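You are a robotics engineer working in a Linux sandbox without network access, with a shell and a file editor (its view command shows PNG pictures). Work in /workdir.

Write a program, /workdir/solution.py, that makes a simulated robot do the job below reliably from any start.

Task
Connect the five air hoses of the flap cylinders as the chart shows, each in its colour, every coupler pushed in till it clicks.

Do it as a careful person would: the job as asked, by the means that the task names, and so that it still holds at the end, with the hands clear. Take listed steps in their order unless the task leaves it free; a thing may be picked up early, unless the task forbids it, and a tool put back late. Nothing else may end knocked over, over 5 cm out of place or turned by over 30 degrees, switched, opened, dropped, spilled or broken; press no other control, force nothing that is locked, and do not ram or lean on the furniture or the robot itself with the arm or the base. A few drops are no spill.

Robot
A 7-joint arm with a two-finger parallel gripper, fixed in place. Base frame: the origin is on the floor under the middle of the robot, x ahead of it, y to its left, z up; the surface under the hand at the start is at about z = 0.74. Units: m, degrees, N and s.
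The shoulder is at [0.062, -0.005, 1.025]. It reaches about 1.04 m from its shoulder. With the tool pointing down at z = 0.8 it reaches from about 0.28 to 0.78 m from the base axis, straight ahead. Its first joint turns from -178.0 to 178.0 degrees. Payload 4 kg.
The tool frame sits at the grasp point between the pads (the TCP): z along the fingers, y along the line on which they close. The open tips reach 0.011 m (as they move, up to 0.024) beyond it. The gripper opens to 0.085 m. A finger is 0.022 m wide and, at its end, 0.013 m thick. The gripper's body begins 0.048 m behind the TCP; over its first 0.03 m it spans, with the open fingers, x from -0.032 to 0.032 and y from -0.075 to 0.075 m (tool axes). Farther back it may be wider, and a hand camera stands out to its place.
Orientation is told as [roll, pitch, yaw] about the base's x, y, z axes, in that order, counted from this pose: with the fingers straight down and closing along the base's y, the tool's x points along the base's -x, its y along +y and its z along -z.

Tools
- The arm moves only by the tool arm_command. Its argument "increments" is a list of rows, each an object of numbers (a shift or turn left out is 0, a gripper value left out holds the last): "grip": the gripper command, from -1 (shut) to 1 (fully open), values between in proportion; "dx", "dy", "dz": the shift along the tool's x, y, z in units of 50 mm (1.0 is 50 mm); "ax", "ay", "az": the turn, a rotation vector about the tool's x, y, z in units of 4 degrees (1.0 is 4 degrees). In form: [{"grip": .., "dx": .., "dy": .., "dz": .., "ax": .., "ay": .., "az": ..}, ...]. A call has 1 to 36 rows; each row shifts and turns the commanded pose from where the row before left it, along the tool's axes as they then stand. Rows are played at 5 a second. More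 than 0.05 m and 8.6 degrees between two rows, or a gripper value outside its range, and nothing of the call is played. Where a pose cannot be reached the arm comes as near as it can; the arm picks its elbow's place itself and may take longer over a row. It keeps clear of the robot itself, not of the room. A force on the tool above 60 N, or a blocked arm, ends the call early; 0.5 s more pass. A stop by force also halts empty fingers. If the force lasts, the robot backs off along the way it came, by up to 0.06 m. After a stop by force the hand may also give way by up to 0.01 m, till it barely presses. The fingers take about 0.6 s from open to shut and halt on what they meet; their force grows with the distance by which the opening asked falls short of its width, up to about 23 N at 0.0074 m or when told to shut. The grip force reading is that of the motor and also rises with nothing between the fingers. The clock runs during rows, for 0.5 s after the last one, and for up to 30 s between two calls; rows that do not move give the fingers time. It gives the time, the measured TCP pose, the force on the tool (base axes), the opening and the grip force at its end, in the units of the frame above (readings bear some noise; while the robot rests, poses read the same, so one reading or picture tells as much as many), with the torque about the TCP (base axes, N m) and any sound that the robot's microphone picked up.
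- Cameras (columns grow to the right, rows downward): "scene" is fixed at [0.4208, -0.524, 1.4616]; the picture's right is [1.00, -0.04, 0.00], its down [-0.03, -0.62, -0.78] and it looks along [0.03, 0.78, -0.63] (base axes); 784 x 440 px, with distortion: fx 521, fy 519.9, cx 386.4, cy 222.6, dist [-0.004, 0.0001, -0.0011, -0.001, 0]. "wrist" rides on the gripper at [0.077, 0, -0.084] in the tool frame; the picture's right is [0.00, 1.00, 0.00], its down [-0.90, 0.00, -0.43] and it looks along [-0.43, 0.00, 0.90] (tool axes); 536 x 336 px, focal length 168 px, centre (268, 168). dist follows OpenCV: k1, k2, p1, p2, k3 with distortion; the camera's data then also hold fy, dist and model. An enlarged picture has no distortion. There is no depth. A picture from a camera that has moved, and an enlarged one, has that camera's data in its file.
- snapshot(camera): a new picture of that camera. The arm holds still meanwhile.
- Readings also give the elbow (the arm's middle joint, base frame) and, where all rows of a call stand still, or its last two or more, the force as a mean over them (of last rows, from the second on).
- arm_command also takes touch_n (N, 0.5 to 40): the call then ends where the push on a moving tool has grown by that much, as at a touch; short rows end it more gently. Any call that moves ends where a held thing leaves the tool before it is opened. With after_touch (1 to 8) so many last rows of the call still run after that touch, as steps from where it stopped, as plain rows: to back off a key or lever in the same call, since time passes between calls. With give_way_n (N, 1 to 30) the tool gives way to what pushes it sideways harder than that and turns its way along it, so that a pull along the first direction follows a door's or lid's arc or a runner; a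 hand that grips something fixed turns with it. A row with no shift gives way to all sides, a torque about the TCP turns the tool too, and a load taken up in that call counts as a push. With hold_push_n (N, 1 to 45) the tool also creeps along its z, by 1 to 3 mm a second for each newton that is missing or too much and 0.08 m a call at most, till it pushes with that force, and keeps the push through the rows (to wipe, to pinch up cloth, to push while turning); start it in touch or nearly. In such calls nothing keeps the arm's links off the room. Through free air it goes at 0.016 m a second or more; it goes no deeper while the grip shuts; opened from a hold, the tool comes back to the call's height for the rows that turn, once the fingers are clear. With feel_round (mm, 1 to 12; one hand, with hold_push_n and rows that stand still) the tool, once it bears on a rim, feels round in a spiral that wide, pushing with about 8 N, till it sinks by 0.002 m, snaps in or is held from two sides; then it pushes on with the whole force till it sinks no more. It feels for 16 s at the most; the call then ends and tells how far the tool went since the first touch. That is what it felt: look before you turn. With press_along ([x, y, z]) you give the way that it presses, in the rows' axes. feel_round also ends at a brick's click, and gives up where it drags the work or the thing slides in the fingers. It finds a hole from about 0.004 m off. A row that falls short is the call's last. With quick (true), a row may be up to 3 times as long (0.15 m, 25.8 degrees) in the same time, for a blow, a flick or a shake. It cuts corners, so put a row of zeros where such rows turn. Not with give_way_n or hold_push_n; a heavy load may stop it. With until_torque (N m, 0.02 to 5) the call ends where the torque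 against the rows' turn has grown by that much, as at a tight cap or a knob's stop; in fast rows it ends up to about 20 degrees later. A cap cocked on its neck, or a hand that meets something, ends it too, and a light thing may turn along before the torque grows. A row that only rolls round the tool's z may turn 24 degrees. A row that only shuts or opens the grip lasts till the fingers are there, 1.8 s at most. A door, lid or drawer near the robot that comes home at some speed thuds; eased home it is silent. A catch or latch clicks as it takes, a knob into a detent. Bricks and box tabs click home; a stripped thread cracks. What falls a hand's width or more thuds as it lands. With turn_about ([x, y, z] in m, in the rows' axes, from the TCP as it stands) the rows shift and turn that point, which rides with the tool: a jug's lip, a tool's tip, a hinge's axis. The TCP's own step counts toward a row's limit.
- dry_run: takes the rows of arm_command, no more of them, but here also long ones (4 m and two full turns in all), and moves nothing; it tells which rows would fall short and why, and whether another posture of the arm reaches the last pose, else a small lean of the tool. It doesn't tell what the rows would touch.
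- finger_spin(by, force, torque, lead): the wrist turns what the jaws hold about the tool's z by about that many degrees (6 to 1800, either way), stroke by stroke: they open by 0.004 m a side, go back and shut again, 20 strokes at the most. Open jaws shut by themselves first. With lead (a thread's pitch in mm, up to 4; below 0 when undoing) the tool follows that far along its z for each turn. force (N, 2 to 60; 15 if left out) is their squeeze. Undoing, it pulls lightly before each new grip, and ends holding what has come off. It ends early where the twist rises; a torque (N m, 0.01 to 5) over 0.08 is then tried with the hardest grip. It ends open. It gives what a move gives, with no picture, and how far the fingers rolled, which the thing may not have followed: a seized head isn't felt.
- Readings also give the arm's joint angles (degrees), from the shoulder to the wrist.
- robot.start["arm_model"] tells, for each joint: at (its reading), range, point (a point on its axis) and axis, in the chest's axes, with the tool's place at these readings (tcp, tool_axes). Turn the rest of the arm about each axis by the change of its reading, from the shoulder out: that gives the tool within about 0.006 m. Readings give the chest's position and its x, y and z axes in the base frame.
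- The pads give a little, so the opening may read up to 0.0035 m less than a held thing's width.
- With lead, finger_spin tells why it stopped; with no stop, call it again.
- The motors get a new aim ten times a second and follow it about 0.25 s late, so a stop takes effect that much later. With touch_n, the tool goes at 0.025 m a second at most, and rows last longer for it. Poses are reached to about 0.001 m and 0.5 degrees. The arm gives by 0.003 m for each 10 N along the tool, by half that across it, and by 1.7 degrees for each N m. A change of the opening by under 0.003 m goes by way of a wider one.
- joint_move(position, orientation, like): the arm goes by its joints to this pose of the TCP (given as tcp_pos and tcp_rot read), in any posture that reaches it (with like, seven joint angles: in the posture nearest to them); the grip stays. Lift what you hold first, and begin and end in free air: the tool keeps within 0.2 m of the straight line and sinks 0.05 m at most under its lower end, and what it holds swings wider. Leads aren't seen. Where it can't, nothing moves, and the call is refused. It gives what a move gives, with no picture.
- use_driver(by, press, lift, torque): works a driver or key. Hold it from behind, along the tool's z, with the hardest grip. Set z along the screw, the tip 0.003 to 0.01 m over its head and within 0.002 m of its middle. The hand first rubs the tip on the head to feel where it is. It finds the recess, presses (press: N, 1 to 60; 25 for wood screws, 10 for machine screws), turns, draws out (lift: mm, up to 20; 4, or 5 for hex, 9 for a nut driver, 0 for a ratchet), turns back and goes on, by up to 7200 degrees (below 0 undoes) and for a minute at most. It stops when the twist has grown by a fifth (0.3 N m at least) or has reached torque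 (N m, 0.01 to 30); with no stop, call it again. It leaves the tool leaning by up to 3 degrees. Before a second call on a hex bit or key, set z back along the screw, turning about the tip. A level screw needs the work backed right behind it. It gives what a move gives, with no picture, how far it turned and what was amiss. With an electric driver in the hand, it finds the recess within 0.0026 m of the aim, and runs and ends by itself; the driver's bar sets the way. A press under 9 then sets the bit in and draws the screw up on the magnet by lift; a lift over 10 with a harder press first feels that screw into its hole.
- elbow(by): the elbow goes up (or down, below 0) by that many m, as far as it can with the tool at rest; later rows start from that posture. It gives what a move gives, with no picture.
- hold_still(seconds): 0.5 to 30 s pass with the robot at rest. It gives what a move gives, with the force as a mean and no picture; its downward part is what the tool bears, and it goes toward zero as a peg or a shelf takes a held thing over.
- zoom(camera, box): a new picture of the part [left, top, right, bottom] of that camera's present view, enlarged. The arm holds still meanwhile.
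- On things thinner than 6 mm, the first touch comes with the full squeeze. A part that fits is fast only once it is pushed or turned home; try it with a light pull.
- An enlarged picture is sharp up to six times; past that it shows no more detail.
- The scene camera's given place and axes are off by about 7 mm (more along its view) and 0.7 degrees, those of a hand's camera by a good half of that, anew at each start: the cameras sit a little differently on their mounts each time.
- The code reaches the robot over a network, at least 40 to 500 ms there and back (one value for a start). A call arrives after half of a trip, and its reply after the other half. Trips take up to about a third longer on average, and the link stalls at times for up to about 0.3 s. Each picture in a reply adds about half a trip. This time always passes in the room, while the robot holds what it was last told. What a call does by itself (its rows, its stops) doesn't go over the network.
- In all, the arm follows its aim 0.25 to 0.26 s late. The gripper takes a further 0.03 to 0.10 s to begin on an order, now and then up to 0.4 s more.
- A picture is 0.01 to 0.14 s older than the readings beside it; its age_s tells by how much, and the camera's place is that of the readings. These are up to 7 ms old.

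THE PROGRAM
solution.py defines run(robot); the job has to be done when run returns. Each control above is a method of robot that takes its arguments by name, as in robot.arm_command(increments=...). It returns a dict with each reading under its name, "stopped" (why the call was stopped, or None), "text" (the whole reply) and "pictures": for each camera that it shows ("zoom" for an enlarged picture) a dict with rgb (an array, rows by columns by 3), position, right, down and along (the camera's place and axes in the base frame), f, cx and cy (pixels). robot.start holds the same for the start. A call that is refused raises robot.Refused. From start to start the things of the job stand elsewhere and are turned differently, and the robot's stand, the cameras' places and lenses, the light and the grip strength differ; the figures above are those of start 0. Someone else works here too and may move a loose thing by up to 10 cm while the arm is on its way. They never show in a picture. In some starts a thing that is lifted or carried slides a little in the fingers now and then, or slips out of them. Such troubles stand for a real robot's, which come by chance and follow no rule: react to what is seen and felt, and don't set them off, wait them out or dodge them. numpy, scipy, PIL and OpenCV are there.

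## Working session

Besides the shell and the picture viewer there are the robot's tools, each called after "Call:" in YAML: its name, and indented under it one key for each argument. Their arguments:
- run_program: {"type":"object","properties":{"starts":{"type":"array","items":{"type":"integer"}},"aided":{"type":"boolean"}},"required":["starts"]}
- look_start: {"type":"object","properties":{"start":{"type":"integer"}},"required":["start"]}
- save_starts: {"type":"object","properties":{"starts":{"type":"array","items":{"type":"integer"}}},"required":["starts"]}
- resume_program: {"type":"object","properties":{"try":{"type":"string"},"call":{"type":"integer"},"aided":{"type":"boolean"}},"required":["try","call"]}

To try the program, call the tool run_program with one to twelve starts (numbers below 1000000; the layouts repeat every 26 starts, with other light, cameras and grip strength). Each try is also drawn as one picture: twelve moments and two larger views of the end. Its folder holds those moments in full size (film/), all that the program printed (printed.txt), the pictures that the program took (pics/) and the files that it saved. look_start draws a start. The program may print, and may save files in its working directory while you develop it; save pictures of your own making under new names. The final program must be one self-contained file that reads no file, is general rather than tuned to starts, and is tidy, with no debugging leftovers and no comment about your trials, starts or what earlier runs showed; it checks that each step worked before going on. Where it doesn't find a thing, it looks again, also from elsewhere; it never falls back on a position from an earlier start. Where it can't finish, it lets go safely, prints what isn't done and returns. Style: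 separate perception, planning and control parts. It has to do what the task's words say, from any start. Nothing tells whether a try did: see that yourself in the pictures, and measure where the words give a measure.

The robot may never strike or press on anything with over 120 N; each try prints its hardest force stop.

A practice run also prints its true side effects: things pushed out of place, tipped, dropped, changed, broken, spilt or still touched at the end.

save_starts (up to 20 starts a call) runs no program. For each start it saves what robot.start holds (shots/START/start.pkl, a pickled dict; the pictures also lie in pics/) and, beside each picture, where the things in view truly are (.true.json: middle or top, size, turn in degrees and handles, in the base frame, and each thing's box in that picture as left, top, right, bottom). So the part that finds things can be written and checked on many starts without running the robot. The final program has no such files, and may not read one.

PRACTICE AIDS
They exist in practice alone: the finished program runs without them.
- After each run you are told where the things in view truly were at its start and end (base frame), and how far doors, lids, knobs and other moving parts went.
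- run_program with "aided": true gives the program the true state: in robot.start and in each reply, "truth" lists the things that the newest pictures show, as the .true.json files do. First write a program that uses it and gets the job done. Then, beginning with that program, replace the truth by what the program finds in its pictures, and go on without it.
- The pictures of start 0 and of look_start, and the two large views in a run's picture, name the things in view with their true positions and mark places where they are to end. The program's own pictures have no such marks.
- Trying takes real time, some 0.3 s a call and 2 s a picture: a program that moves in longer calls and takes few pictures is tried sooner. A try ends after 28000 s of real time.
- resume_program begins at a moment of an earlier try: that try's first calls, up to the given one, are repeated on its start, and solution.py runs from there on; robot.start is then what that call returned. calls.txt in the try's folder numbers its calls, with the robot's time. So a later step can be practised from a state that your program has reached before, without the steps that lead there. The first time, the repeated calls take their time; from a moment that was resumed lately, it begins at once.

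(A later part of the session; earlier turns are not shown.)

View /workdir/runs/024_start100/film.png

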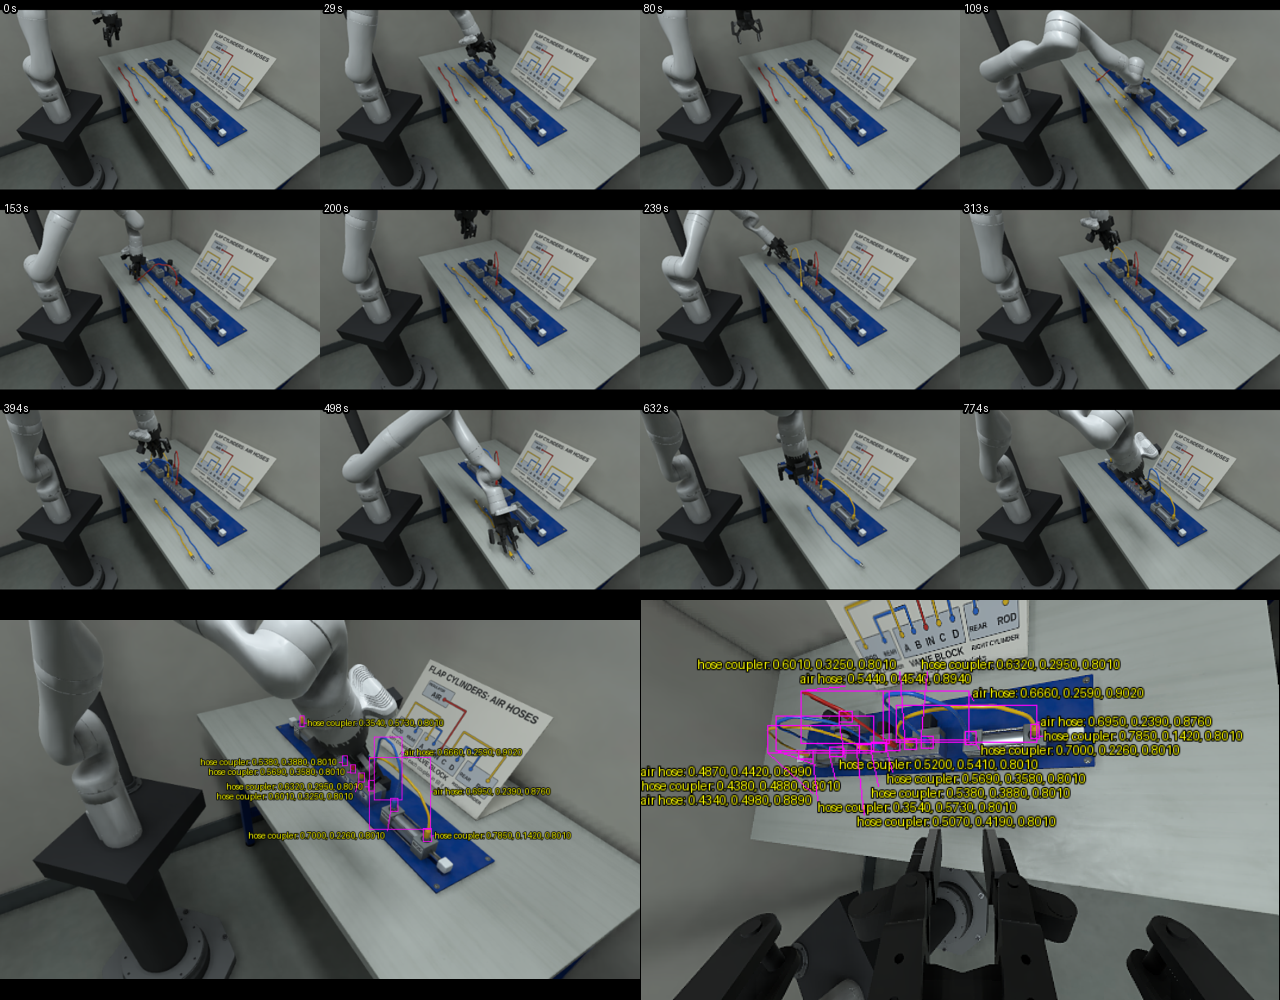

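Call:
run_program:
  starts: [112,113,114,115,116,117,118,119,120,121,122,123]

```text
start 112: the program ran to its end; ended at 761 s after 305 calls; force stops 0; side effects: none; picture: runs/025_start112/film.png
truly, at the start (base frame, m): air hose middle [0.283, 0.249, 0.744]; hose coupler middle [0.153, 0.387, 0.747], turned 47.0 degrees; hose coupler middle [0.406, 0.105, 0.747], turned -140.0 degrees; air hose middle [0.33, 0.418, 0.744]; hose coupler middle [0.195, 0.55, 0.747], turned 52.0 degrees; hose coupler middle [0.459, 0.278, 0.747], turned -140.0 degrees; air hose middle [0.346, 0.284, 0.744]; hose coupler middle [0.239, 0.44, 0.747], turned 35.0 degrees; hose coupler middle [0.446, 0.122, 0.747], turned -148.0 degrees; air hose middle [0.705, 0.043, 0.744]; hose coupler middle [0.567, 0.173, 0.747], turned 53.0 degrees; hose coupler middle [0.836, -0.094, 0.747], turned -139.0 degrees; air hose middle [0.682, -0.074, 0.744]; hose coupler middle [0.514, 0.014, 0.747], turned 63.0 degrees; hose coupler middle [0.846, -0.17, 0.747], turned -120.0 degrees
truly, at the end (base frame, m): air hose middle [0.579, 0.345, 0.893]; hose coupler middle [0.555, 0.435, 0.801], turned 102.0 degrees; hose coupler middle [0.605, 0.251, 0.801], turned -84.0 degrees; air hose middle [0.525, 0.337, 0.899]; hose coupler middle [0.474, 0.382, 0.801], turned 55.0 degrees; hose coupler middle [0.574, 0.282, 0.801], turned -113.0 degrees; air hose middle [0.471, 0.393, 0.889]; hose coupler middle [0.389, 0.467, 0.801], turned -24.0 degrees; hose coupler middle [0.542, 0.313, 0.801], turned -136.0 degrees; air hose middle [0.707, 0.164, 0.901]; hose coupler middle [0.667, 0.189, 0.801], turned 20.0 degrees; hose coupler middle [0.736, 0.12, 0.801], turned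 -98.0 degrees; air hose middle [0.731, 0.128, 0.877]; hose coupler middle [0.636, 0.22, 0.801], turned 27.0 degrees; hose coupler middle [0.82, 0.035, 0.801], turned -148.0 degrees
found the rig from 31 sightings of its ports
the chart shows: red hose from IN to AIR; yellow hose from left ROD to A; yellow hose from C to right ROD; blue hose from left REAR to B; blue hose from D to right REAR
a red coupler clicked into IN
a red coupler clicked into AIR
a yellow coupler clicked into left ROD
a yellow coupler clicked into A
a blue coupler clicked into B
a blue coupler clicked into left REAR
a blue coupler clicked into right REAR
a blue coupler clicked into D
a yellow coupler clicked into C
a yellow coupler clicked into right ROD
done: all five hoses are connected

start 113: the program ran to its end; ended at 783 s after 306 calls; force stops 0; side effects: none; picture: runs/025_start113/film.png
truly, at the start (base frame, m): air hose middle [0.266, 0.353, 0.744]; hose coupler middle [0.124, 0.479, 0.747], turned 52.0 degrees; hose coupler middle [0.402, 0.22, 0.747], turned -135.0 degrees; air hose middle [0.37, 0.44, 0.744]; hose coupler middle [0.254, 0.586, 0.747], turned -143.0 degrees; hose coupler middle [0.443, 0.268, 0.747], turned 162.0 degrees; air hose middle [0.315, 0.401, 0.746]; hose coupler middle [0.164, 0.514, 0.747], turned -124.0 degrees; hose coupler middle [0.479, 0.304, 0.747], turned 56.0 degrees; air hose middle [0.635, 0.045, 0.744]; hose coupler middle [0.547, 0.213, 0.747], turned -157.0 degrees; hose coupler middle [0.726, -0.121, 0.747], turned -149.0 degrees; air hose middle [0.683, 0.068, 0.748]; hose coupler middle [0.504, 0.117, 0.747], turned 81.0 degrees; hose coupler middle [0.833, -0.04, 0.747], turned -135.0 degrees
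truly, at the end (base frame, m): air hose middle [0.579, 0.417, 0.894]; hose coupler middle [0.555, 0.505, 0.801], turned 90.0 degrees; hose coupler middle [0.604, 0.322, 0.801], turned -89.0 degrees; air hose middle [0.523, 0.406, 0.899]; hose coupler middle [0.474, 0.453, 0.801], turned 62.0 degrees; hose coupler middle [0.573, 0.353, 0.801], turned -124.0 degrees; air hose middle [0.469, 0.461, 0.887]; hose coupler middle [0.389, 0.537, 0.801], turned -56.0 degrees; hose coupler middle [0.542, 0.384, 0.801], turned 71.0 degrees; air hose middle [0.697, 0.228, 0.901]; hose coupler middle [0.666, 0.259, 0.801], turned 72.0 degrees; hose coupler middle [0.735, 0.191, 0.801], turned -107.0 degrees; air hose middle [0.73, 0.202, 0.875]; hose coupler middle [0.636, 0.29, 0.801], turned 153.0 degrees; hose coupler middle [0.82, 0.106, 0.801], turned -161.0 degrees
found the rig from 31 sightings of its ports
the chart shows: red hose from IN to AIR; yellow hose from left ROD to A; yellow hose from C to right ROD; blue hose from left REAR to B; blue hose from D to right REAR
a red coupler clicked into IN
a red coupler clicked into AIR
a yellow coupler clicked into A
a yellow coupler clicked into left ROD
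a blue coupler clicked into B
a blue coupler clicked into left REAR
a yellow coupler clicked into right ROD
a yellow coupler clicked into C
a blue coupler clicked into right REAR
a blue coupler clicked into D
done: all five hoses are connected

start 114: the program ran to its end; ended at 697 s after 324 calls; force stops 0; side effects: none; picture: runs/025_start114/film.png
truly, at the start (base frame, m): air hose middle [0.269, 0.353, 0.744]; hose coupler middle [0.134, 0.486, 0.747], turned 49.0 degrees; hose coupler middle [0.396, 0.213, 0.747], turned -138.0 degrees; air hose middle [0.238, 0.446, 0.744]; hose coupler middle [0.097, 0.572, 0.747], turned 54.0 degrees; hose coupler middle [0.373, 0.312, 0.747], turned -137.0 degrees; air hose middle [0.291, 0.476, 0.744]; hose coupler middle [0.159, 0.612, 0.747], turned 45.0 degrees; hose coupler middle [0.417, 0.334, 0.747], turned -138.0 degrees; air hose middle [0.617, 0.14, 0.744]; hose coupler middle [0.487, 0.278, 0.747], turned 50.0 degrees; hose coupler middle [0.74, -0.005, 0.747], turned -142.0 degrees; air hose middle [0.563, 0.107, 0.744]; hose coupler middle [0.428, 0.24, 0.747], turned 46.0 degrees; hose coupler middle [0.692, -0.032, 0.747], turned -137.0 degrees
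truly, at the end (base frame, m): air hose middle [0.507, 0.486, 0.894]; hose coupler middle [0.484, 0.576, 0.801], turned 99.0 degrees; hose coupler middle [0.534, 0.392, 0.801], turned -87.0 degrees; air hose middle [0.45, 0.471, 0.899]; hose coupler middle [0.403, 0.523, 0.801], turned 11.0 degrees; hose coupler middle [0.503, 0.423, 0.801], turned 124.0 degrees; air hose middle [0.397, 0.537, 0.889]; hose coupler middle [0.318, 0.608, 0.801], turned 72.0 degrees; hose coupler middle [0.472, 0.455, 0.801], turned -108.0 degrees; air hose middle [0.636, 0.3, 0.901]; hose coupler middle [0.596, 0.33, 0.801], turned 17.0 degrees; hose coupler middle [0.665, 0.261, 0.801], turned -160.0 degrees; air hose middle [0.656, 0.27, 0.877]; hose coupler middle [0.565, 0.361, 0.801], turned 70.0 degrees; hose coupler middle [0.749, 0.177, 0.801], turned -100.0 degrees
found the rig from 29 sightings of its ports
the chart shows: red hose from IN to AIR; yellow hose from left ROD to A; yellow hose from C to right ROD; blue hose from left REAR to B; blue hose from D to right REAR
a red coupler clicked into IN
a red coupler clicked into AIR
a yellow coupler clicked into A
a yellow coupler clicked into left ROD
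a blue coupler clicked into left REAR
a blue coupler clicked into B
a blue coupler clicked into D
a blue coupler clicked into right REAR
a yellow coupler clicked into right ROD
a yellow coupler clicked into C
done: all five hoses are connected

start 115: the program ran to its end; ended at 865 s after 316 calls; force stops 0; side effects: none; picture: runs/025_start115/film.png
truly, at the start (base frame, m): air hose middle [0.249, 0.382, 0.744]; hose coupler middle [0.118, 0.519, 0.747], turned 48.0 degrees; hose coupler middle [0.373, 0.239, 0.747], turned -140.0 degrees; air hose middle [0.286, 0.418, 0.744]; hose coupler middle [0.146, 0.546, 0.747], turned 54.0 degrees; hose coupler middle [0.419, 0.283, 0.747], turned -138.0 degrees; air hose middle [0.307, 0.459, 0.744]; hose coupler middle [0.166, 0.586, 0.747], turned 48.0 degrees; hose coupler middle [0.442, 0.326, 0.747], turned -135.0 degrees; air hose middle [0.636, 0.153, 0.744]; hose coupler middle [0.491, 0.275, 0.747], turned 56.0 degrees; hose coupler middle [0.774, 0.023, 0.747], turned -136.0 degrees; air hose middle [0.634, 0.025, 0.744]; hose coupler middle [0.479, 0.134, 0.747], turned 55.0 degrees; hose coupler middle [0.783, -0.093, 0.747], turned -128.0 degrees
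truly, at the end (base frame, m): air hose middle [0.543, 0.452, 0.894]; hose coupler middle [0.519, 0.54, 0.801], turned 88.0 degrees; hose coupler middle [0.569, 0.357, 0.801], turned -86.0 degrees; air hose middle [0.488, 0.443, 0.899]; hose coupler middle [0.438, 0.488, 0.8], turned 109.0 degrees; hose coupler middle [0.538, 0.389, 0.802], turned -121.0 degrees; air hose middle [0.431, 0.5, 0.889]; hose coupler middle [0.353, 0.572, 0.801], turned 69.0 degrees; hose coupler middle [0.507, 0.419, 0.801], turned -105.0 degrees; air hose middle [0.671, 0.265, 0.902]; hose coupler middle [0.632, 0.295, 0.801], turned 19.0 degrees; hose coupler middle [0.7, 0.226, 0.801], turned -131.0 degrees; air hose middle [0.694, 0.233, 0.877]; hose coupler middle [0.601, 0.326, 0.801], turned 30.0 degrees; hose coupler middle [0.784, 0.141, 0.801], turned -157.0 degrees
found the rig from 25 sightings of its ports
the chart shows: red hose from IN to AIR; yellow hose from left ROD to A; yellow hose from C to right ROD; blue hose from left REAR to B; blue hose from D to right REAR
a red coupler clicked into IN
a red coupler clicked into AIR
a yellow coupler clicked into A
a yellow coupler clicked into left ROD
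a blue coupler clicked into B
a blue coupler clicked into left REAR
a blue coupler clicked into D
a blue coupler clicked into right REAR
a yellow coupler clicked into C
a yellow coupler clicked into right ROD
done: all five hoses are connected

start 116: the program ran to its end; ended at 788 s after 327 calls; force stops 0; side effects: none; picture: runs/025_start116/film.png
truly, at the start (base frame, m): air hose middle [0.338, 0.212, 0.747]; hose coupler middle [0.158, 0.269, 0.747], turned 73.0 degrees; hose coupler middle [0.509, 0.13, 0.747], turned -118.0 degrees; air hose middle [0.259, 0.341, 0.747]; hose coupler middle [0.123, 0.473, 0.747], turned -135.0 degrees; hose coupler middle [0.407, 0.222, 0.747], turned 53.0 degrees; air hose middle [0.257, 0.236, 0.744]; hose coupler middle [0.149, 0.392, 0.747], turned 41.0 degrees; hose coupler middle [0.372, 0.086, 0.747], turned -139.0 degrees; air hose middle [0.589, 0.089, 0.744]; hose coupler middle [0.453, 0.221, 0.747], turned 59.0 degrees; hose coupler middle [0.719, -0.05, 0.747], turned -141.0 degrees; air hose middle [0.583, -0.089, 0.744]; hose coupler middle [0.435, 0.03, 0.747], turned 52.0 degrees; hose coupler middle [0.725, -0.215, 0.747], turned -131.0 degrees
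truly, at the end (base frame, m): air hose middle [0.503, 0.34, 0.893]; hose coupler middle [0.484, 0.434, 0.801], turned 161.0 degrees; hose coupler middle [0.534, 0.251, 0.801], turned -120.0 degrees; air hose middle [0.456, 0.34, 0.899]; hose coupler middle [0.403, 0.382, 0.801], turned 15.0 degrees; hose coupler middle [0.503, 0.282, 0.801], turned -55.0 degrees; air hose middle [0.394, 0.392, 0.888]; hose coupler middle [0.318, 0.467, 0.801], turned 96.0 degrees; hose coupler middle [0.472, 0.313, 0.801], turned -119.0 degrees; air hose middle [0.632, 0.163, 0.901]; hose coupler middle [0.596, 0.189, 0.801], turned 63.0 degrees; hose coupler middle [0.665, 0.12, 0.801], turned -90.0 degrees; air hose middle [0.656, 0.128, 0.878]; hose coupler middle [0.565, 0.219, 0.801], turned 50.0 degrees; hose coupler middle [0.749, 0.036, 0.801], turned -95.0 degrees
found the rig from 31 sightings of its ports
the chart shows: red hose from IN to AIR; yellow hose from C to right ROD; yellow hose from left ROD to A; blue hose from D to right REAR; blue hose from left REAR to B
a red coupler clicked into IN
a red coupler clicked into AIR
a blue coupler clicked into B
a blue coupler clicked into left REAR
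a yellow coupler clicked into A
a yellow coupler clicked into left ROD
a blue coupler clicked into right REAR
a blue coupler clicked into D
a yellow coupler clicked into right ROD
a yellow coupler clicked into C
done: all five hoses are connected

start 117: the program ran to its end; ended at 701 s after 304 calls; force stops 0; side effects: none; picture: runs/025_start117/film.png
truly, at the start (base frame, m): air hose middle [0.223, 0.487, 0.744]; hose coupler middle [0.081, 0.613, 0.747], turned 48.0 degrees; hose coupler middle [0.358, 0.354, 0.747], turned -134.0 degrees; air hose middle [0.368, 0.497, 0.746]; hose coupler middle [0.205, 0.59, 0.747], turned -26.0 degrees; hose coupler middle [0.503, 0.367, 0.747], turned 42.0 degrees; air hose middle [0.275, 0.564, 0.744]; hose coupler middle [0.141, 0.687, 0.747], turned -135.0 degrees; hose coupler middle [0.339, 0.395, 0.75], turned 101.0 degrees; air hose middle [0.524, 0.281, 0.744]; hose coupler middle [0.386, 0.41, 0.747], turned -155.0 degrees; hose coupler middle [0.654, 0.143, 0.747], turned -141.0 degrees; air hose middle [0.628, 0.128, 0.744]; hose coupler middle [0.478, 0.243, 0.747], turned 52.0 degrees; hose coupler middle [0.773, 0.006, 0.747], turned -131.0 degrees
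truly, at the end (base frame, m): air hose middle [0.507, 0.556, 0.893]; hose coupler middle [0.484, 0.647, 0.801], turned 100.0 degrees; hose coupler middle [0.534, 0.463, 0.801], turned -92.0 degrees; air hose middle [0.457, 0.546, 0.899]; hose coupler middle [0.403, 0.594, 0.801], turned 14.0 degrees; hose coupler middle [0.503, 0.494, 0.801], turned -157.0 degrees; air hose middle [0.399, 0.604, 0.889]; hose coupler middle [0.319, 0.679, 0.801], turned 2.0 degrees; hose coupler middle [0.471, 0.525, 0.801], turned -149.0 degrees; air hose middle [0.623, 0.365, 0.901]; hose coupler middle [0.596, 0.401, 0.801], turned 118.0 degrees; hose coupler middle [0.665, 0.332, 0.801], turned -106.0 degrees; air hose middle [0.658, 0.344, 0.876]; hose coupler middle [0.565, 0.432, 0.801], turned 165.0 degrees; hose coupler middle [0.749, 0.248, 0.801], turned -101.0 degrees
found the rig from 29 sightings of its ports
the chart shows: red hose from IN to AIR; yellow hose from left ROD to A; yellow hose from C to right ROD; blue hose from left REAR to B; blue hose from D to right REAR
a red coupler clicked into IN
a red coupler clicked into AIR
a blue coupler clicked into left REAR
a blue coupler clicked into B
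a yellow coupler clicked into left ROD
a yellow coupler clicked into A
a yellow coupler clicked into right ROD
a yellow coupler clicked into C
a blue coupler clicked into right REAR
a blue coupler clicked into D
done: all five hoses are connected

start 118: the program ran to its end; ended at 796 s after 306 calls; force stops 0; side effects: none; picture: runs/025_start118/film.png
truly, at the start (base frame, m): air hose middle [0.262, 0.376, 0.744]; hose coupler middle [0.119, 0.501, 0.747], turned 53.0 degrees; hose coupler middle [0.398, 0.245, 0.747], turned -135.0 degrees; air hose middle [0.307, 0.412, 0.744]; hose coupler middle [0.171, 0.544, 0.747], turned 41.0 degrees; hose coupler middle [0.438, 0.274, 0.747], turned -139.0 degrees; air hose middle [0.383, 0.402, 0.744]; hose coupler middle [0.232, 0.516, 0.747], turned 54.0 degrees; hose coupler middle [0.529, 0.281, 0.747], turned -130.0 degrees; air hose middle [0.654, 0.095, 0.746]; hose coupler middle [0.509, 0.215, 0.747], turned 43.0 degrees; hose coupler middle [0.817, -0.001, 0.747], turned -82.0 degrees; air hose middle [0.714, 0.052, 0.744]; hose coupler middle [0.597, 0.201, 0.747], turned 39.0 degrees; hose coupler middle [0.818, -0.106, 0.747], turned -145.0 degrees
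truly, at the end (base frame, m): air hose middle [0.544, 0.452, 0.893]; hose coupler middle [0.52, 0.541, 0.801], turned 96.0 degrees; hose coupler middle [0.569, 0.357, 0.801], turned -85.0 degrees; air hose middle [0.493, 0.439, 0.899]; hose coupler middle [0.438, 0.488, 0.801], turned -15.0 degrees; hose coupler middle [0.538, 0.388, 0.801], turned -178.0 degrees; air hose middle [0.434, 0.497, 0.889]; hose coupler middle [0.353, 0.573, 0.801], turned 7.0 degrees; hose coupler middle [0.507, 0.419, 0.801], turned -154.0 degrees; air hose middle [0.673, 0.266, 0.901]; hose coupler middle [0.632, 0.295, 0.801], turned 20.0 degrees; hose coupler middle [0.7, 0.226, 0.801], turned -128.0 degrees; air hose middle [0.693, 0.235, 0.877]; hose coupler middle [0.6, 0.326, 0.801], turned 58.0 degrees; hose coupler middle [0.785, 0.142, 0.801], turned -100.0 degrees
found the rig from 25 sightings of its ports
the chart shows: red hose from IN to AIR; yellow hose from left ROD to A; yellow hose from C to right ROD; blue hose from left REAR to B; blue hose from D to right REAR
a red coupler clicked into IN
a red coupler clicked into AIR
a blue coupler clicked into left REAR
a blue coupler clicked into B
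a yellow coupler clicked into left ROD
a yellow coupler clicked into A
a blue coupler clicked into D
a blue coupler clicked into right REAR
a yellow coupler clicked into right ROD
a yellow coupler clicked into C
done: all five hoses are connected

start 119: the program ran to its end; ended at 799 s after 336 calls; force stops 0; side effects: none; picture: runs/025_start119/film.png
truly, at the start (base frame, m): air hose middle [0.242, 0.405, 0.744]; hose coupler middle [0.104, 0.536, 0.747], turned 51.0 degrees; hose coupler middle [0.373, 0.268, 0.747], turned -137.0 degrees; air hose middle [0.226, 0.482, 0.744]; hose coupler middle [0.083, 0.606, 0.747], turned 55.0 degrees; hose coupler middle [0.363, 0.351, 0.747], turned -136.0 degrees; air hose middle [0.318, 0.471, 0.744]; hose coupler middle [0.195, 0.615, 0.747], turned 41.0 degrees; hose coupler middle [0.434, 0.321, 0.747], turned -142.0 degrees; air hose middle [0.672, 0.242, 0.775]; hose coupler middle [0.493, 0.243, 0.749], turned -94.0 degrees; hose coupler middle [0.832, 0.317, 0.749], turned 119.0 degrees; air hose middle [0.64, 0.085, 0.747]; hose coupler middle [0.507, 0.22, 0.747], turned -129.0 degrees; hose coupler middle [0.765, -0.058, 0.747], turned 36.0 degrees
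truly, at the end (base frame, m): air hose middle [0.509, 0.488, 0.894]; hose coupler middle [0.484, 0.576, 0.801], turned 97.0 degrees; hose coupler middle [0.534, 0.393, 0.801], turned -85.0 degrees; air hose middle [0.453, 0.479, 0.899]; hose coupler middle [0.403, 0.524, 0.801], turned 76.0 degrees; hose coupler middle [0.503, 0.423, 0.801], turned -105.0 degrees; air hose middle [0.397, 0.536, 0.889]; hose coupler middle [0.318, 0.608, 0.801], turned 67.0 degrees; hose coupler middle [0.472, 0.455, 0.801], turned -105.0 degrees; air hose middle [0.624, 0.284, 0.899]; hose coupler middle [0.596, 0.33, 0.801], turned 44.0 degrees; hose coupler middle [0.665, 0.261, 0.801], turned 158.0 degrees; air hose middle [0.657, 0.269, 0.874]; hose coupler middle [0.565, 0.361, 0.801], turned -57.0 degrees; hose coupler middle [0.749, 0.177, 0.801], turned 31.0 degrees
found the rig from 31 sightings of its ports
the chart shows: red hose from IN to AIR; yellow hose from left ROD to A; yellow hose from C to right ROD; blue hose from left REAR to B; blue hose from D to right REAR
a red coupler clicked into IN
a red coupler clicked into AIR
a yellow coupler clicked into A
a yellow coupler clicked into left ROD
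a blue coupler clicked into B
a blue coupler clicked into left REAR
a yellow coupler clicked into right ROD
a yellow coupler clicked into C
laid a blue hose out anew
a blue coupler clicked into D
a blue coupler clicked into right REAR
done: all five hoses are connected

start 120: the program ran to its end; ended at 969 s after 394 calls; force stops 1, the hardest at 64 N; side effects: none; picture: runs/025_start120/film.png
truly, at the start (base frame, m): air hose middle [0.337, 0.196, 0.744]; hose coupler middle [0.474, 0.065, 0.747], turned -134.0 degrees; air hose middle [0.327, 0.406, 0.744]; hose coupler middle [0.186, 0.533, 0.747], turned 54.0 degrees; hose coupler middle [0.462, 0.273, 0.747], turned -137.0 degrees; air hose middle [0.34, 0.269, 0.744]; hose coupler middle [0.474, 0.134, 0.747], turned -135.0 degrees; air hose middle [0.706, -0.019, 0.744]; hose coupler middle [0.572, 0.114, 0.747], turned -121.0 degrees; hose coupler middle [0.82, -0.17, 0.747], turned -151.0 degrees; air hose middle [0.731, -0.072, 0.746]; hose coupler middle [0.563, 0.016, 0.747], turned 59.0 degrees; hose coupler middle [0.901, -0.156, 0.747], turned -109.0 degrees
truly, at the end (base frame, m): air hose middle [0.581, 0.347, 0.894]; hose coupler middle [0.555, 0.435, 0.801], turned 98.0 degrees; hose coupler middle [0.605, 0.251, 0.801], turned -75.0 degrees; air hose middle [0.526, 0.339, 0.899]; hose coupler middle [0.474, 0.382, 0.801], turned 79.0 degrees; hose coupler middle [0.574, 0.282, 0.801], turned -112.0 degrees; air hose middle [0.468, 0.389, 0.889]; hose coupler middle [0.389, 0.467, 0.801], turned -3.0 degrees; hose coupler middle [0.542, 0.313, 0.801], turned -173.0 degrees; air hose middle [0.705, 0.168, 0.9]; hose coupler middle [0.667, 0.189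, 0.801], turned 48.0 degrees; hose coupler middle [0.735, 0.12, 0.801], turned -92.0 degrees; air hose middle [0.728, 0.129, 0.878]; hose coupler middle [0.636, 0.22, 0.801], turned 44.0 degrees; hose coupler middle [0.82, 0.036, 0.801], turned -118.0 degrees
found the rig from 31 sightings of its ports
the chart shows: red hose from IN to AIR; yellow hose from left ROD to A; yellow hose from C to right ROD; blue hose from left REAR to B; blue hose from D to right REAR
a red coupler clicked into IN
a red coupler clicked into AIR
a blue coupler clicked into B
a blue coupler clicked into left REAR
a yellow coupler clicked into left ROD
a yellow coupler clicked into A
a blue coupler clicked into right REAR
a blue coupler clicked into D
the coupler didn't go into C
there is no room for the fingers
laid a yellow hose out anew
a yellow coupler clicked into right ROD
a yellow coupler clicked into C
done: all five hoses are connected

start 121: the program ran to its end; ended at 790 s after 351 calls; force stops 0; side effects: none; picture: runs/025_start121/film.png
truly, at the start (base frame, m): air hose middle [0.243, 0.225, 0.744]; hose coupler middle [0.101, 0.349, 0.747], turned 53.0 degrees; hose coupler middle [0.379, 0.092, 0.747], turned -135.0 degrees; air hose middle [0.419, 0.264, 0.744]; hose coupler middle [0.283, 0.396, 0.747], turned 89.0 degrees; hose coupler middle [0.549, 0.126, 0.747], turned -152.0 degrees; air hose middle [0.302, 0.336, 0.744]; hose coupler middle [0.19, 0.489, 0.747], turned 42.0 degrees; hose coupler middle [0.408, 0.179, 0.747], turned -152.0 degrees; air hose middle [0.638, 0.02, 0.744]; hose coupler middle [0.489, 0.137, 0.747], turned 141.0 degrees; hose coupler middle [0.786, -0.1, 0.747], turned -134.0 degrees; air hose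 middle [0.62, -0.035, 0.744]; hose coupler middle [0.466, 0.075, 0.747], turned 51.0 degrees; hose coupler middle [0.784, -0.131, 0.747], turned -114.0 degrees
truly, at the end (base frame, m): air hose middle [0.545, 0.311, 0.893]; hose coupler middle [0.52, 0.399, 0.801], turned 94.0 degrees; hose coupler middle [0.569, 0.216, 0.801], turned -88.0 degrees; air hose middle [0.49, 0.297, 0.899]; hose coupler middle [0.439, 0.347, 0.801], turned 31.0 degrees; hose coupler middle [0.538, 0.247, 0.801], turned 175.0 degrees; air hose middle [0.433, 0.361, 0.889]; hose coupler middle [0.354, 0.431, 0.801], turned 84.0 degrees; hose coupler middle [0.507, 0.278, 0.802], turned -105.0 degrees; air hose middle [0.673, 0.124, 0.902]; hose coupler middle [0.632, 0.154, 0.801], turned 10.0 degrees; hose coupler middle [0.7, 0.084, 0.801], turned -121.0 degrees; air hose middle [0.692, 0.094, 0.877]; hose coupler middle [0.601, 0.184, 0.801], turned 81.0 degrees; hose coupler middle [0.785, 0.0, 0.801], turned -111.0 degrees
found the rig from 30 sightings of its ports
the chart shows: red hose from IN to AIR; yellow hose from C to right ROD; yellow hose from left ROD to A; blue hose from D to right REAR; blue hose from left REAR to B
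a red coupler clicked into IN
a red coupler clicked into AIR
a yellow coupler clicked into A
a yellow coupler clicked into left ROD
there is no room for the fingers
laid a blue hose out anew
a blue coupler clicked into left REAR
a blue coupler clicked into B
a blue coupler clicked into D
a blue coupler clicked into right REAR
a yellow coupler clicked into right ROD
a yellow coupler clicked into C
done: all five hoses are connected

start 122: the program ran to its end; ended at 1235 s after 486 calls; force stops 0; side effects: none; picture: runs/025_start122/film.png
truly, at the start (base frame, m): air hose middle [0.266, 0.453, 0.746]; hose coupler middle [0.137, 0.586, 0.747], turned -126.0 degrees; hose coupler middle [0.349, 0.286, 0.747], turned -49.0 degrees; air hose middle [0.331, 0.392, 0.745]; hose coupler middle [0.221, 0.546, 0.748], turned -37.0 degrees; hose coupler middle [0.433, 0.232, 0.747], turned -149.0 degrees; air hose middle [0.31, 0.575, 0.744]; hose coupler middle [0.185, 0.717, 0.747], turned 42.0 degrees; hose coupler middle [0.428, 0.427, 0.747], turned -141.0 degrees; air hose middle [0.569, 0.178, 0.744]; hose coupler middle [0.422, 0.298, 0.747], turned 46.0 degrees; hose coupler middle [0.719, 0.063, 0.747], turned -130.0 degrees; air hose middle [0.599, 0.142, 0.746]; hose coupler middle [0.505, 0.307, 0.748], turned 26.0 degrees; hose coupler middle [0.692, -0.024, 0.748], turned -147.0 degrees
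truly, at the end (base frame, m): air hose middle [0.547, 0.525, 0.893]; hose coupler middle [0.52, 0.612, 0.801], turned 76.0 degrees; hose coupler middle [0.569, 0.428, 0.801], turned -81.0 degrees; air hose middle [0.491, 0.51, 0.899]; hose coupler middle [0.438, 0.559, 0.801], turned -108.0 degrees; hose coupler middle [0.538, 0.459, 0.801], turned -32.0 degrees; air hose middle [0.436, 0.57, 0.889]; hose coupler middle [0.354, 0.643, 0.801], turned 2.0 degrees; hose coupler middle [0.507, 0.49, 0.801], turned -154.0 degrees; air hose middle [0.666, 0.325, 0.902]; hose coupler middle [0.632, 0.365, 0.801], turned 23.0 degrees; hose coupler middle [0.7, 0.296, 0.801], turned -151.0 degrees; air hose middle [0.697, 0.311, 0.875]; hose coupler middle [0.601, 0.396, 0.801], turned -95.0 degrees; hose coupler middle [0.784, 0.212, 0.801], turned -124.0 degrees
found the rig from 31 sightings of its ports
the chart shows: red hose from IN to AIR; yellow hose from left ROD to A; yellow hose from C to right ROD; blue hose from left REAR to B; blue hose from D to right REAR
a red coupler clicked into IN
a red coupler clicked into AIR
a yellow coupler clicked into left ROD
a yellow coupler clicked into A
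laid a blue hose out anew
laid a blue hose out anew
there is no room for the fingers
the fingers didn't get hold
laid a blue hose out anew
a blue coupler clicked into left REAR
a blue coupler clicked into B
a yellow coupler clicked into C
a yellow coupler clicked into right ROD
a blue coupler clicked into D
a blue coupler clicked into right REAR
done: all five hoses are connected

start 123: the program ran to its end; ended at 793 s after 340 calls; force stops 0; side effects: none; picture: runs/025_start123/film.png
truly, at the start (base frame, m): air hose middle [0.134, 0.487, 0.744]; hose coupler middle [0.019, 0.637, 0.747], turned 57.0 degrees; hose coupler middle [0.229, 0.324, 0.747], turned -159.0 degrees; air hose middle [0.207, 0.425, 0.746]; hose coupler middle [0.053, 0.535, 0.747], turned -120.0 degrees; hose coupler middle [0.35, 0.3, 0.747], turned 45.0 degrees; air hose middle [0.263, 0.484, 0.744]; hose coupler middle [0.129, 0.618, 0.747], turned 46.0 degrees; hose coupler middle [0.391, 0.344, 0.747], turned -138.0 degrees; air hose middle [0.603, 0.127, 0.744]; hose coupler middle [0.476, 0.268, 0.747], turned 48.0 degrees; hose coupler middle [0.722, -0.021, 0.747], turned -143.0 degrees; air hose middle [0.536, 0.058, 0.744]; hose coupler middle [0.373, 0.155, 0.747], turned 60.0 degrees; hose coupler middle [0.694, -0.047, 0.747], turned -123.0 degrees
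truly, at the end (base frame, m): air hose middle [0.44, 0.489, 0.894]; hose coupler middle [0.414, 0.576, 0.802], turned 82.0 degrees; hose coupler middle [0.463, 0.393, 0.801], turned -94.0 degrees; air hose middle [0.384, 0.475, 0.899]; hose coupler middle [0.332, 0.524, 0.801], turned 166.0 degrees; hose coupler middle [0.432, 0.424, 0.801], turned 7.0 degrees; air hose middle [0.328, 0.531, 0.889]; hose coupler middle [0.248, 0.608, 0.801], turned -19.0 degrees; hose coupler middle [0.401, 0.455, 0.801], turned -154.0 degrees; air hose middle [0.563, 0.306, 0.901]; hose coupler middle [0.525, 0.33, 0.801], turned 72.0 degrees; hose coupler middle [0.594, 0.262, 0.801], turned -100.0 degrees; air hose middle [0.588, 0.269, 0.877]; hose coupler middle [0.495, 0.361, 0.801], turned 26.0 degrees; hose coupler middle [0.679, 0.177, 0.801], turned -151.0 degrees
found the rig from 30 sightings of its ports
the chart shows: red hose from IN to AIR; yellow hose from left ROD to A; yellow hose from C to right ROD; blue hose from left REAR to B; blue hose from D to right REAR
a red coupler clicked into IN
a red coupler clicked into AIR
a blue coupler clicked into left REAR
a blue coupler clicked into B
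laid a yellow hose out anew
a yellow coupler clicked into left ROD
a yellow coupler clicked into A
a blue coupler clicked into right REAR
a blue coupler clicked into D
a yellow coupler clicked into C
a yellow coupler clicked into right ROD
done: all five hoses are connected
```

```bash
cd /workdir && grep -n -i -E "stop|force|thud|left the|drop" runs/025_start120/calls.txt | head -30; wc -l runs/025_start120/calls.txt; sed -n 1,5p runs/025_start120/calls.txt | cut -c1-300; ls runs/025_start120/pics | wc -l
```

```text
394 runs/025_start120/calls.txt
1 1.5 s arm_command
2 18.8 s joint_move
3 19.1 s zoom
4 22.8 s joint_move
5 23.0 s zoom
202
```

View /workdir/runs/025_start120/film.png

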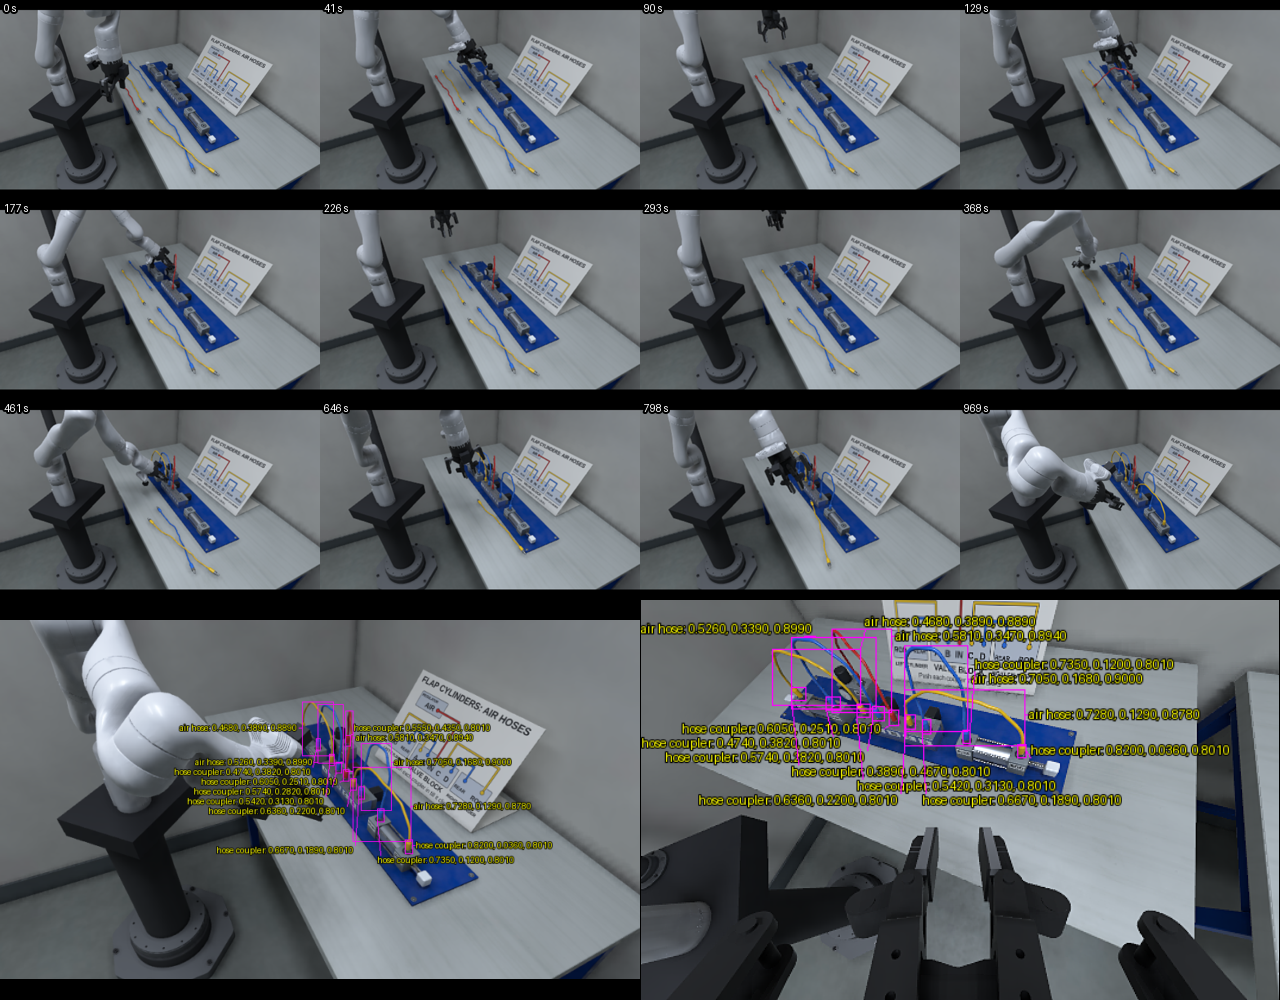

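```bash
cd /workdir && sed -n 285,394p runs/025_start120/calls.txt | tr '\n' ';' | cut -c1-4000; echo; ls runs/025_start120/pics | grep png | tail -40 | tr '\n' ' '; echo; cat dev/build.sh; cat dev/lg.sh; wc -l dev/src/*
```

```text
285 690.1 s arm_command;286 691.6 s arm_command;287 693.1 s arm_command;288 694.4 s arm_command;289 696.9 s arm_command;290 698.4 s arm_command;291 699.6 s arm_command;292 703.0 s arm_command;293 708.2 s joint_move;294 708.5 s zoom;295 713.1 s joint_move;296 713.3 s zoom;297 716.2 s joint_move;298 716.4 s zoom;299 727.0 s joint_move;300 727.3 s dry_run;301 728.2 s arm_command;302 731.3 s arm_command;303 731.6 s zoom;304 733.6 s arm_command;305 733.9 s zoom;306 737.3 s arm_command;307 748.2 s joint_move;308 748.5 s zoom;309 753.1 s joint_move;310 753.3 s zoom;311 756.2 s joint_move;312 756.5 s zoom;313 768.2 s joint_move;314 768.4 s dry_run;315 769.6 s arm_command;316 773.1 s arm_command;317 774.6 s arm_command;318 776.5 s arm_command;319 777.8 s arm_command;320 778.9 s arm_command;321 780.1 s arm_command;322 791.2 s arm_command;323 793.4 s arm_command;324 794.7 s arm_command;325 798.0 s arm_command;326 808.9 s joint_move;327 809.1 s zoom;328 813.7 s joint_move;329 814.0 s zoom;330 816.8 s joint_move;331 817.0 s zoom;332 829.2 s joint_move;333 829.4 s dry_run;334 830.6 s arm_command;335 834.1 s arm_command;336 834.4 s zoom;337 836.4 s arm_command;338 836.6 s zoom;339 838.5 s arm_command;340 840.4 s arm_command;341 841.7 s arm_command;342 844.0 s arm_command;343 844.3 s zoom;344 844.7 s dry_run;345 850.4 s arm_command;346 850.6 s zoom;347 852.3 s arm_command;348 853.5 s arm_command;349 854.6 s arm_command;350 856.9 s arm_command;351 859.7 s arm_command;352 861.2 s arm_command;353 864.7 s arm_command;354 877.9 s joint_move;355 878.2 s zoom;356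 883.1 s joint_move;357 883.3 s zoom;358 886.1 s joint_move;359 886.4 s zoom;360 901.0 s joint_move;361 901.2 s dry_run;362 902.6 s arm_command;363 906.1 s arm_command;364 906.4 s zoom;365 908.6 s arm_command;366 908.9 s zoom;367 910.3 s arm_command;368 911.9 s arm_command;369 913.9 s arm_command;370 915.0 s arm_command;371 917.1 s arm_command;372 917.4 s zoom;373 917.8 s dry_run;374 921.1 s arm_command;375 921.3 s zoom;376 923.0 s arm_command;377 924.1 s arm_command;378 925.2 s arm_command;379 927.8 s arm_command;380 930.5 s arm_command;381 932.0 s arm_command;382 935.7 s arm_command;383 943.7 s joint_move;384 944.0 s zoom;385 948.2 s joint_move;386 948.5 s zoom;387 955.8 s joint_move;388 956.0 s zoom;389 959.8 s joint_move;390 960.0 s zoom;391 964.0 s joint_move;392 964.2 s zoom;393 968.6 s joint_move;394 968.8 s zoom;

270_zoom.png 272_zoom.png 278_zoom.png 281_zoom.png 292_zoom.png 294_zoom.png 296_zoom.png 302_zoom.png 304_zoom.png 310_zoom.png 313_zoom.png 321_zoom.png 335_zoom.png 337_zoom.png 339_zoom.png 345_zoom.png 347_zoom.png 350_zoom.png 352_zoom.png 355_zoom.png 371_zoom.png 373_zoom.png 375_zoom.png 380_zoom.png 382_zoom.png 388_zoom.png 391_zoom.png 400_zoom.png 402_zoom.png 405_zoom.png 410_zoom.png 412_zoom.png 418_zoom.png 421_zoom.png 431_zoom.png 433_zoom.png 435_zoom.png 437_zoom.png 439_zoom.png 441_zoom.png 
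#!/bin/bash
cd /workdir
if [ "$1" = clean ]; then cat dev/src/*.py > solution.py; else cat dev/src/*.py dev/tail.py > solution.py; fi
python3 -m py_compile solution.py && wc -l solution.py
#!/bin/bash
# lg.sh run from to [width]
awk -v a=$2 -v b=$3 '{ if (match($0,/^\[[0-9]+ /)) n=substr($0,2,RLENGTH-2)+0; if (n>=a && n<=b) print }' /workdir/runs/$1/log.txt | grep -a "^\[" | sed -E 's/arm_command//; s/stopped in row ([0-9]+).*/STOP\1/; s/\.0([],])/\1/g; s/\{\}//; s/row [0-9, ]+ \(row/(row/; s/ +/ /g' | cut -c1-${4:-190}
   286 dev/src/10_base.py
   302 dev/src/20_view.py
   345 dev/src/30_coupler.py
   124 dev/src/40_room.py
    77 dev/src/45_joints.py
   105 dev/src/50_path.py
   414 dev/src/55_grasp.py
   137 dev/src/60_arm.py
    82 dev/src/65_scout.py
   169 dev/src/70_hand.py
    69 dev/src/80_job.py
  2110 total
```

```bash
cd /workdir && cat dev/src/70*.py
```

```text
# ======================================================================================
# Control: handling couplers and hoses
# ======================================================================================

# Where the tip is set down, try by try: ahead of the port's middle and to its left.
ENTRY_OFFSETS = 0.001 * np.array([(0, 0), (0, 0), (1.3, 0), (-1.3, 0), (0, 1.2), (0, -1.2), (2.6, 0), (-2.6, 0)])


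class Hand:
    """Carries out errands."""

    def __init__(self, arm, bench):
        self.arm, self.bench = arm, bench

    def begin(self, choices):
        """Comes down for the first of the errands that the arm can follow. Gives its plan, or None."""
        arm = self.arm
        for errand in choices[:4]:
            if arm.swing_to(errand.posture) and arm.can_follow(errand.way_down + errand.onward):
                arm.set_opening(errand.plan.grasp.opening)
                if not arm.play(errand.way_down):
                    raise Setback("the arm was stopped on its way down")
                return errand.plan
        return None

    def close_on(self, grasp, width):
        """Goes in from the stand-off and shuts the fingers on a thing of that width."""
        arm = self.arm
        if abs(grasp.opening - arm.opening) > 0.003:
            arm.set_opening(grasp.opening)
        arm.go(grasp.backed(0.018), 0.012, 4.0)
        if not arm.creep(grasp.pose.place - arm.pose.place, 4.0, 0.004):
            arm.align(np.zeros(3), grasp.pose.place, 0.0008)
        if distance(arm.pose.place, grasp.pose.place) < 0.0035:
            arm.set_opening(0.0)
            if arm.holds(width):
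                return
            arm.set_opening(grasp.opening)
        arm.go(grasp.backed(STAND_OFF), 0.015)
        raise Setback("the fingers didn't get hold")

    def sight(self, grasp):
        """The coupler as two close pictures show it, the second from the stand-off."""
        arm, coupler, rig = self.arm, grasp.coupler, self.bench.rig
        views = [arm.look(coupler.middle, 3.5)]
        arm.go(grasp.backed(STAND_OFF), 0.025)
        views.append(arm.look(coupler.middle, 4.0))
        seen = fit_coupler(views, coupler)
        if likeness_of(views, seen) < 0.75:
            near = [other for other in find_couplers(views, coupler.colour, rig)
                    if distance(other.middle, coupler.middle) < 0.015 and angle_between(other.axis, coupler.axis) < 35]
            if not near:
                raise Setback("the coupler isn't where it was seen")
            seen = near[0]
        return settled(seen, rig, 0.0015)

    def see_held(self, held, floor=0.0):
        """The coupler in the tool frame as a new picture shows it, if that is clear; None if it has slipped out."""
        if not self.arm.holds(2 * SLEEVE_RADIUS):
            return None
        view = self.arm.look(self.arm.pose.to_base(held.middle), 4.7)
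        fit = fit_held(view, held.in_base(view.tool()), floor)
        return held if fit is None else fit.in_tool(view.tool())

    def tip_depth(self, held, port):
        return self.bench.rig.port(port)[2] - self.arm.pose.to_base(held.at(TIP))[2]

    def push(self, way, forces):
        """Pushes down by a way, with rising force, and eases what presses sideways. Tells whether it clicked."""
        arm, clicks, goal = self.arm, self.arm.clicks, self.arm.pose.place[2] - way
        for force in forces:
            give = max(force - arm.force[2], 2.0) / ARM_STIFFNESS
            ease = arm.force * [1, 1, 0] / SIDE_STIFFNESS * (np.linalg.norm(arm.force[:2]) > 4.0)
            arm.creep(ease - (max(arm.pose.place[2] - goal, 0.0) + give) * UP, 30.0)
            if arm.clicks > clicks:
                return True
        return False

    def push_from_behind(self, held, port):
        """For a coupler that slides in the pads: grips the hose behind it and pushes against its cone."""
        arm, pads_end = self.arm, np.array([-0.002, 0.0, PAD_END])
        lacking, neck = TIP - SEATED_HEIGHT - self.tip_depth(held, port), arm.pose.to_base(held.at(CONE_BACK - 0.002))
        arm.set_opening(0.022)
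        for _ in range(2):
            arm.go(arm.pose.shifted(neck - arm.pose.to_base(pads_end)), 0.008)
        arm.align(pads_end, neck, 0.0006)
        arm.set_opening(0.0)
        return arm.holds(2 * HOSE_RADIUS) and self.push(max(lacking, 0.0), (20.0, 26.0, 30.0, 30.0))

    def insert(self, held, seating):
        """Sets the nipple into the port and pushes it home. Tells whether it clicked."""
        arm, port, mouth = self.arm, seating.port, self.bench.rig.port(seating.port)
        for ahead, aside in ENTRY_OFFSETS:
            held = self.see_held(held)
            if held is None or seating_of(held, port, seating.heading, Obstacles(self.bench)) is None:
                return False
            aim, clicks = mouth + ahead * level(seating.heading) + aside * level(seating.heading + 90.0), arm.clicks
            arm.go(upright_pose(held, seating.heading, aim + 0.004 * UP), 0.006, 3.0)
            arm.align(held.at(TIP), aim + 0.0025 * UP, 0.0006)
            arm.creep((self.tip_depth(held, port) - 0.0065) * UP, 6.0, 0.0012)
            if self.tip_depth(held, port) > 0.0018:
                lacking = TIP - SEATED_HEIGHT - self.tip_depth(held, port)
                if arm.clicks > clicks or self.push(lacking, (16.0, 20.0, 24.0)):
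                    return True
                slid = self.see_held(held, mouth[2] + 0.001) or held
                if slid is not held and self.tip_depth(slid, port) > 0.005:
                    return self.push_from_behind(slid, port)
            arm.go(arm.pose.shifted((max(self.tip_depth(held, port), 0.0) + 0.014) * UP), 0.006)
        return False

    def lay_back(self, way):
        """Takes what the fingers still hold back along the way that it came, and lowers it to the bench."""
        arm = self.arm
        if arm.opening > 0.002:
            nearest = int(np.argmin([distance(pose.place, arm.pose.place) for pose in way]))
            arm.play(path(arm.pose, way[nearest], step=0.015) + way[:nearest][::-1])
            arm.creep(-0.11 * UP, 3.0, 0.005)
        arm.set_opening(0.032)

    def plug(self, plan):
        """Takes the plan's coupler and plugs it in."""
        arm, bench, port = self.arm, self.bench, plan.seating.port
        grasp = adapted(plan.grasp, self.sight(plan.grasp), Obstacles(bench, plan.grasp.coupler))
        if grasp is None:
            raise Setback("there is no room for the fingers")
        self.close_on(grasp, 2 * SLEEVE_RADIUS)
        held, up = grasp.coupler.in_tool(arm.pose), lifted(grasp, bench.rig)
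        arm.go(up)
        held = self.see_held(held)
        seating = held and seating_of(held, port, plan.seating.heading, Obstacles(bench))
        carry = seating and plan.carry(bench, arm.pose, held, seating)
        if not (carry and arm.can_follow(carry)):
            self.lay_back([up])
            raise Setback("the coupler can't be brought to its port as it is held")
        if not (arm.play(carry) and self.insert(held, seating)):
            self.lay_back([up, *carry])
            raise Setback(f"the coupler didn't go into {port}")
        bench.plugged[port] = plan.link.colour
        arm.set_opening(RELEASE_OPENING)
        print(f"a {plan.link.colour} coupler clicked into {port}")

    def shift(self, plan):
        """Lays the end of the plan's hose out in the open."""
        arm = self.arm
        self.close_on(plan.grasp, plan.width)
        carry = plan.carry(self.bench)
        arm.play(carry[:1])
        arrived = arm.play(carry[1:], touch_n=8.0)
        arm.creep(min(plan.goal.place[2] - arm.pose.place[2], -0.002) * UP, 3.0, 0.004)
        arm.set_opening(0.024)
        if not arrived:
            raise Setback(f"the {plan.hose.colour} hose didn't come all the way")
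        print(f"laid a {plan.hose.colour} hose out anew")

    def carry_out(self, choices):
        """Carries out the first of the errands that can be begun, and draws back. Tells whether there was one."""
        plan = None
        try:
            if plan := self.begin(choices):
                self.bench.mishaps.append(plan.grasp.coupler.middle)
                (self.plug if isinstance(plan, Plugging) else self.shift)(plan)
                self.bench.mishaps.pop()
        finally:
            if self.arm.opening < 0.016:
                self.arm.set_opening(RELEASE_OPENING)
            self.arm.withdraw()
        return plan is not None
```

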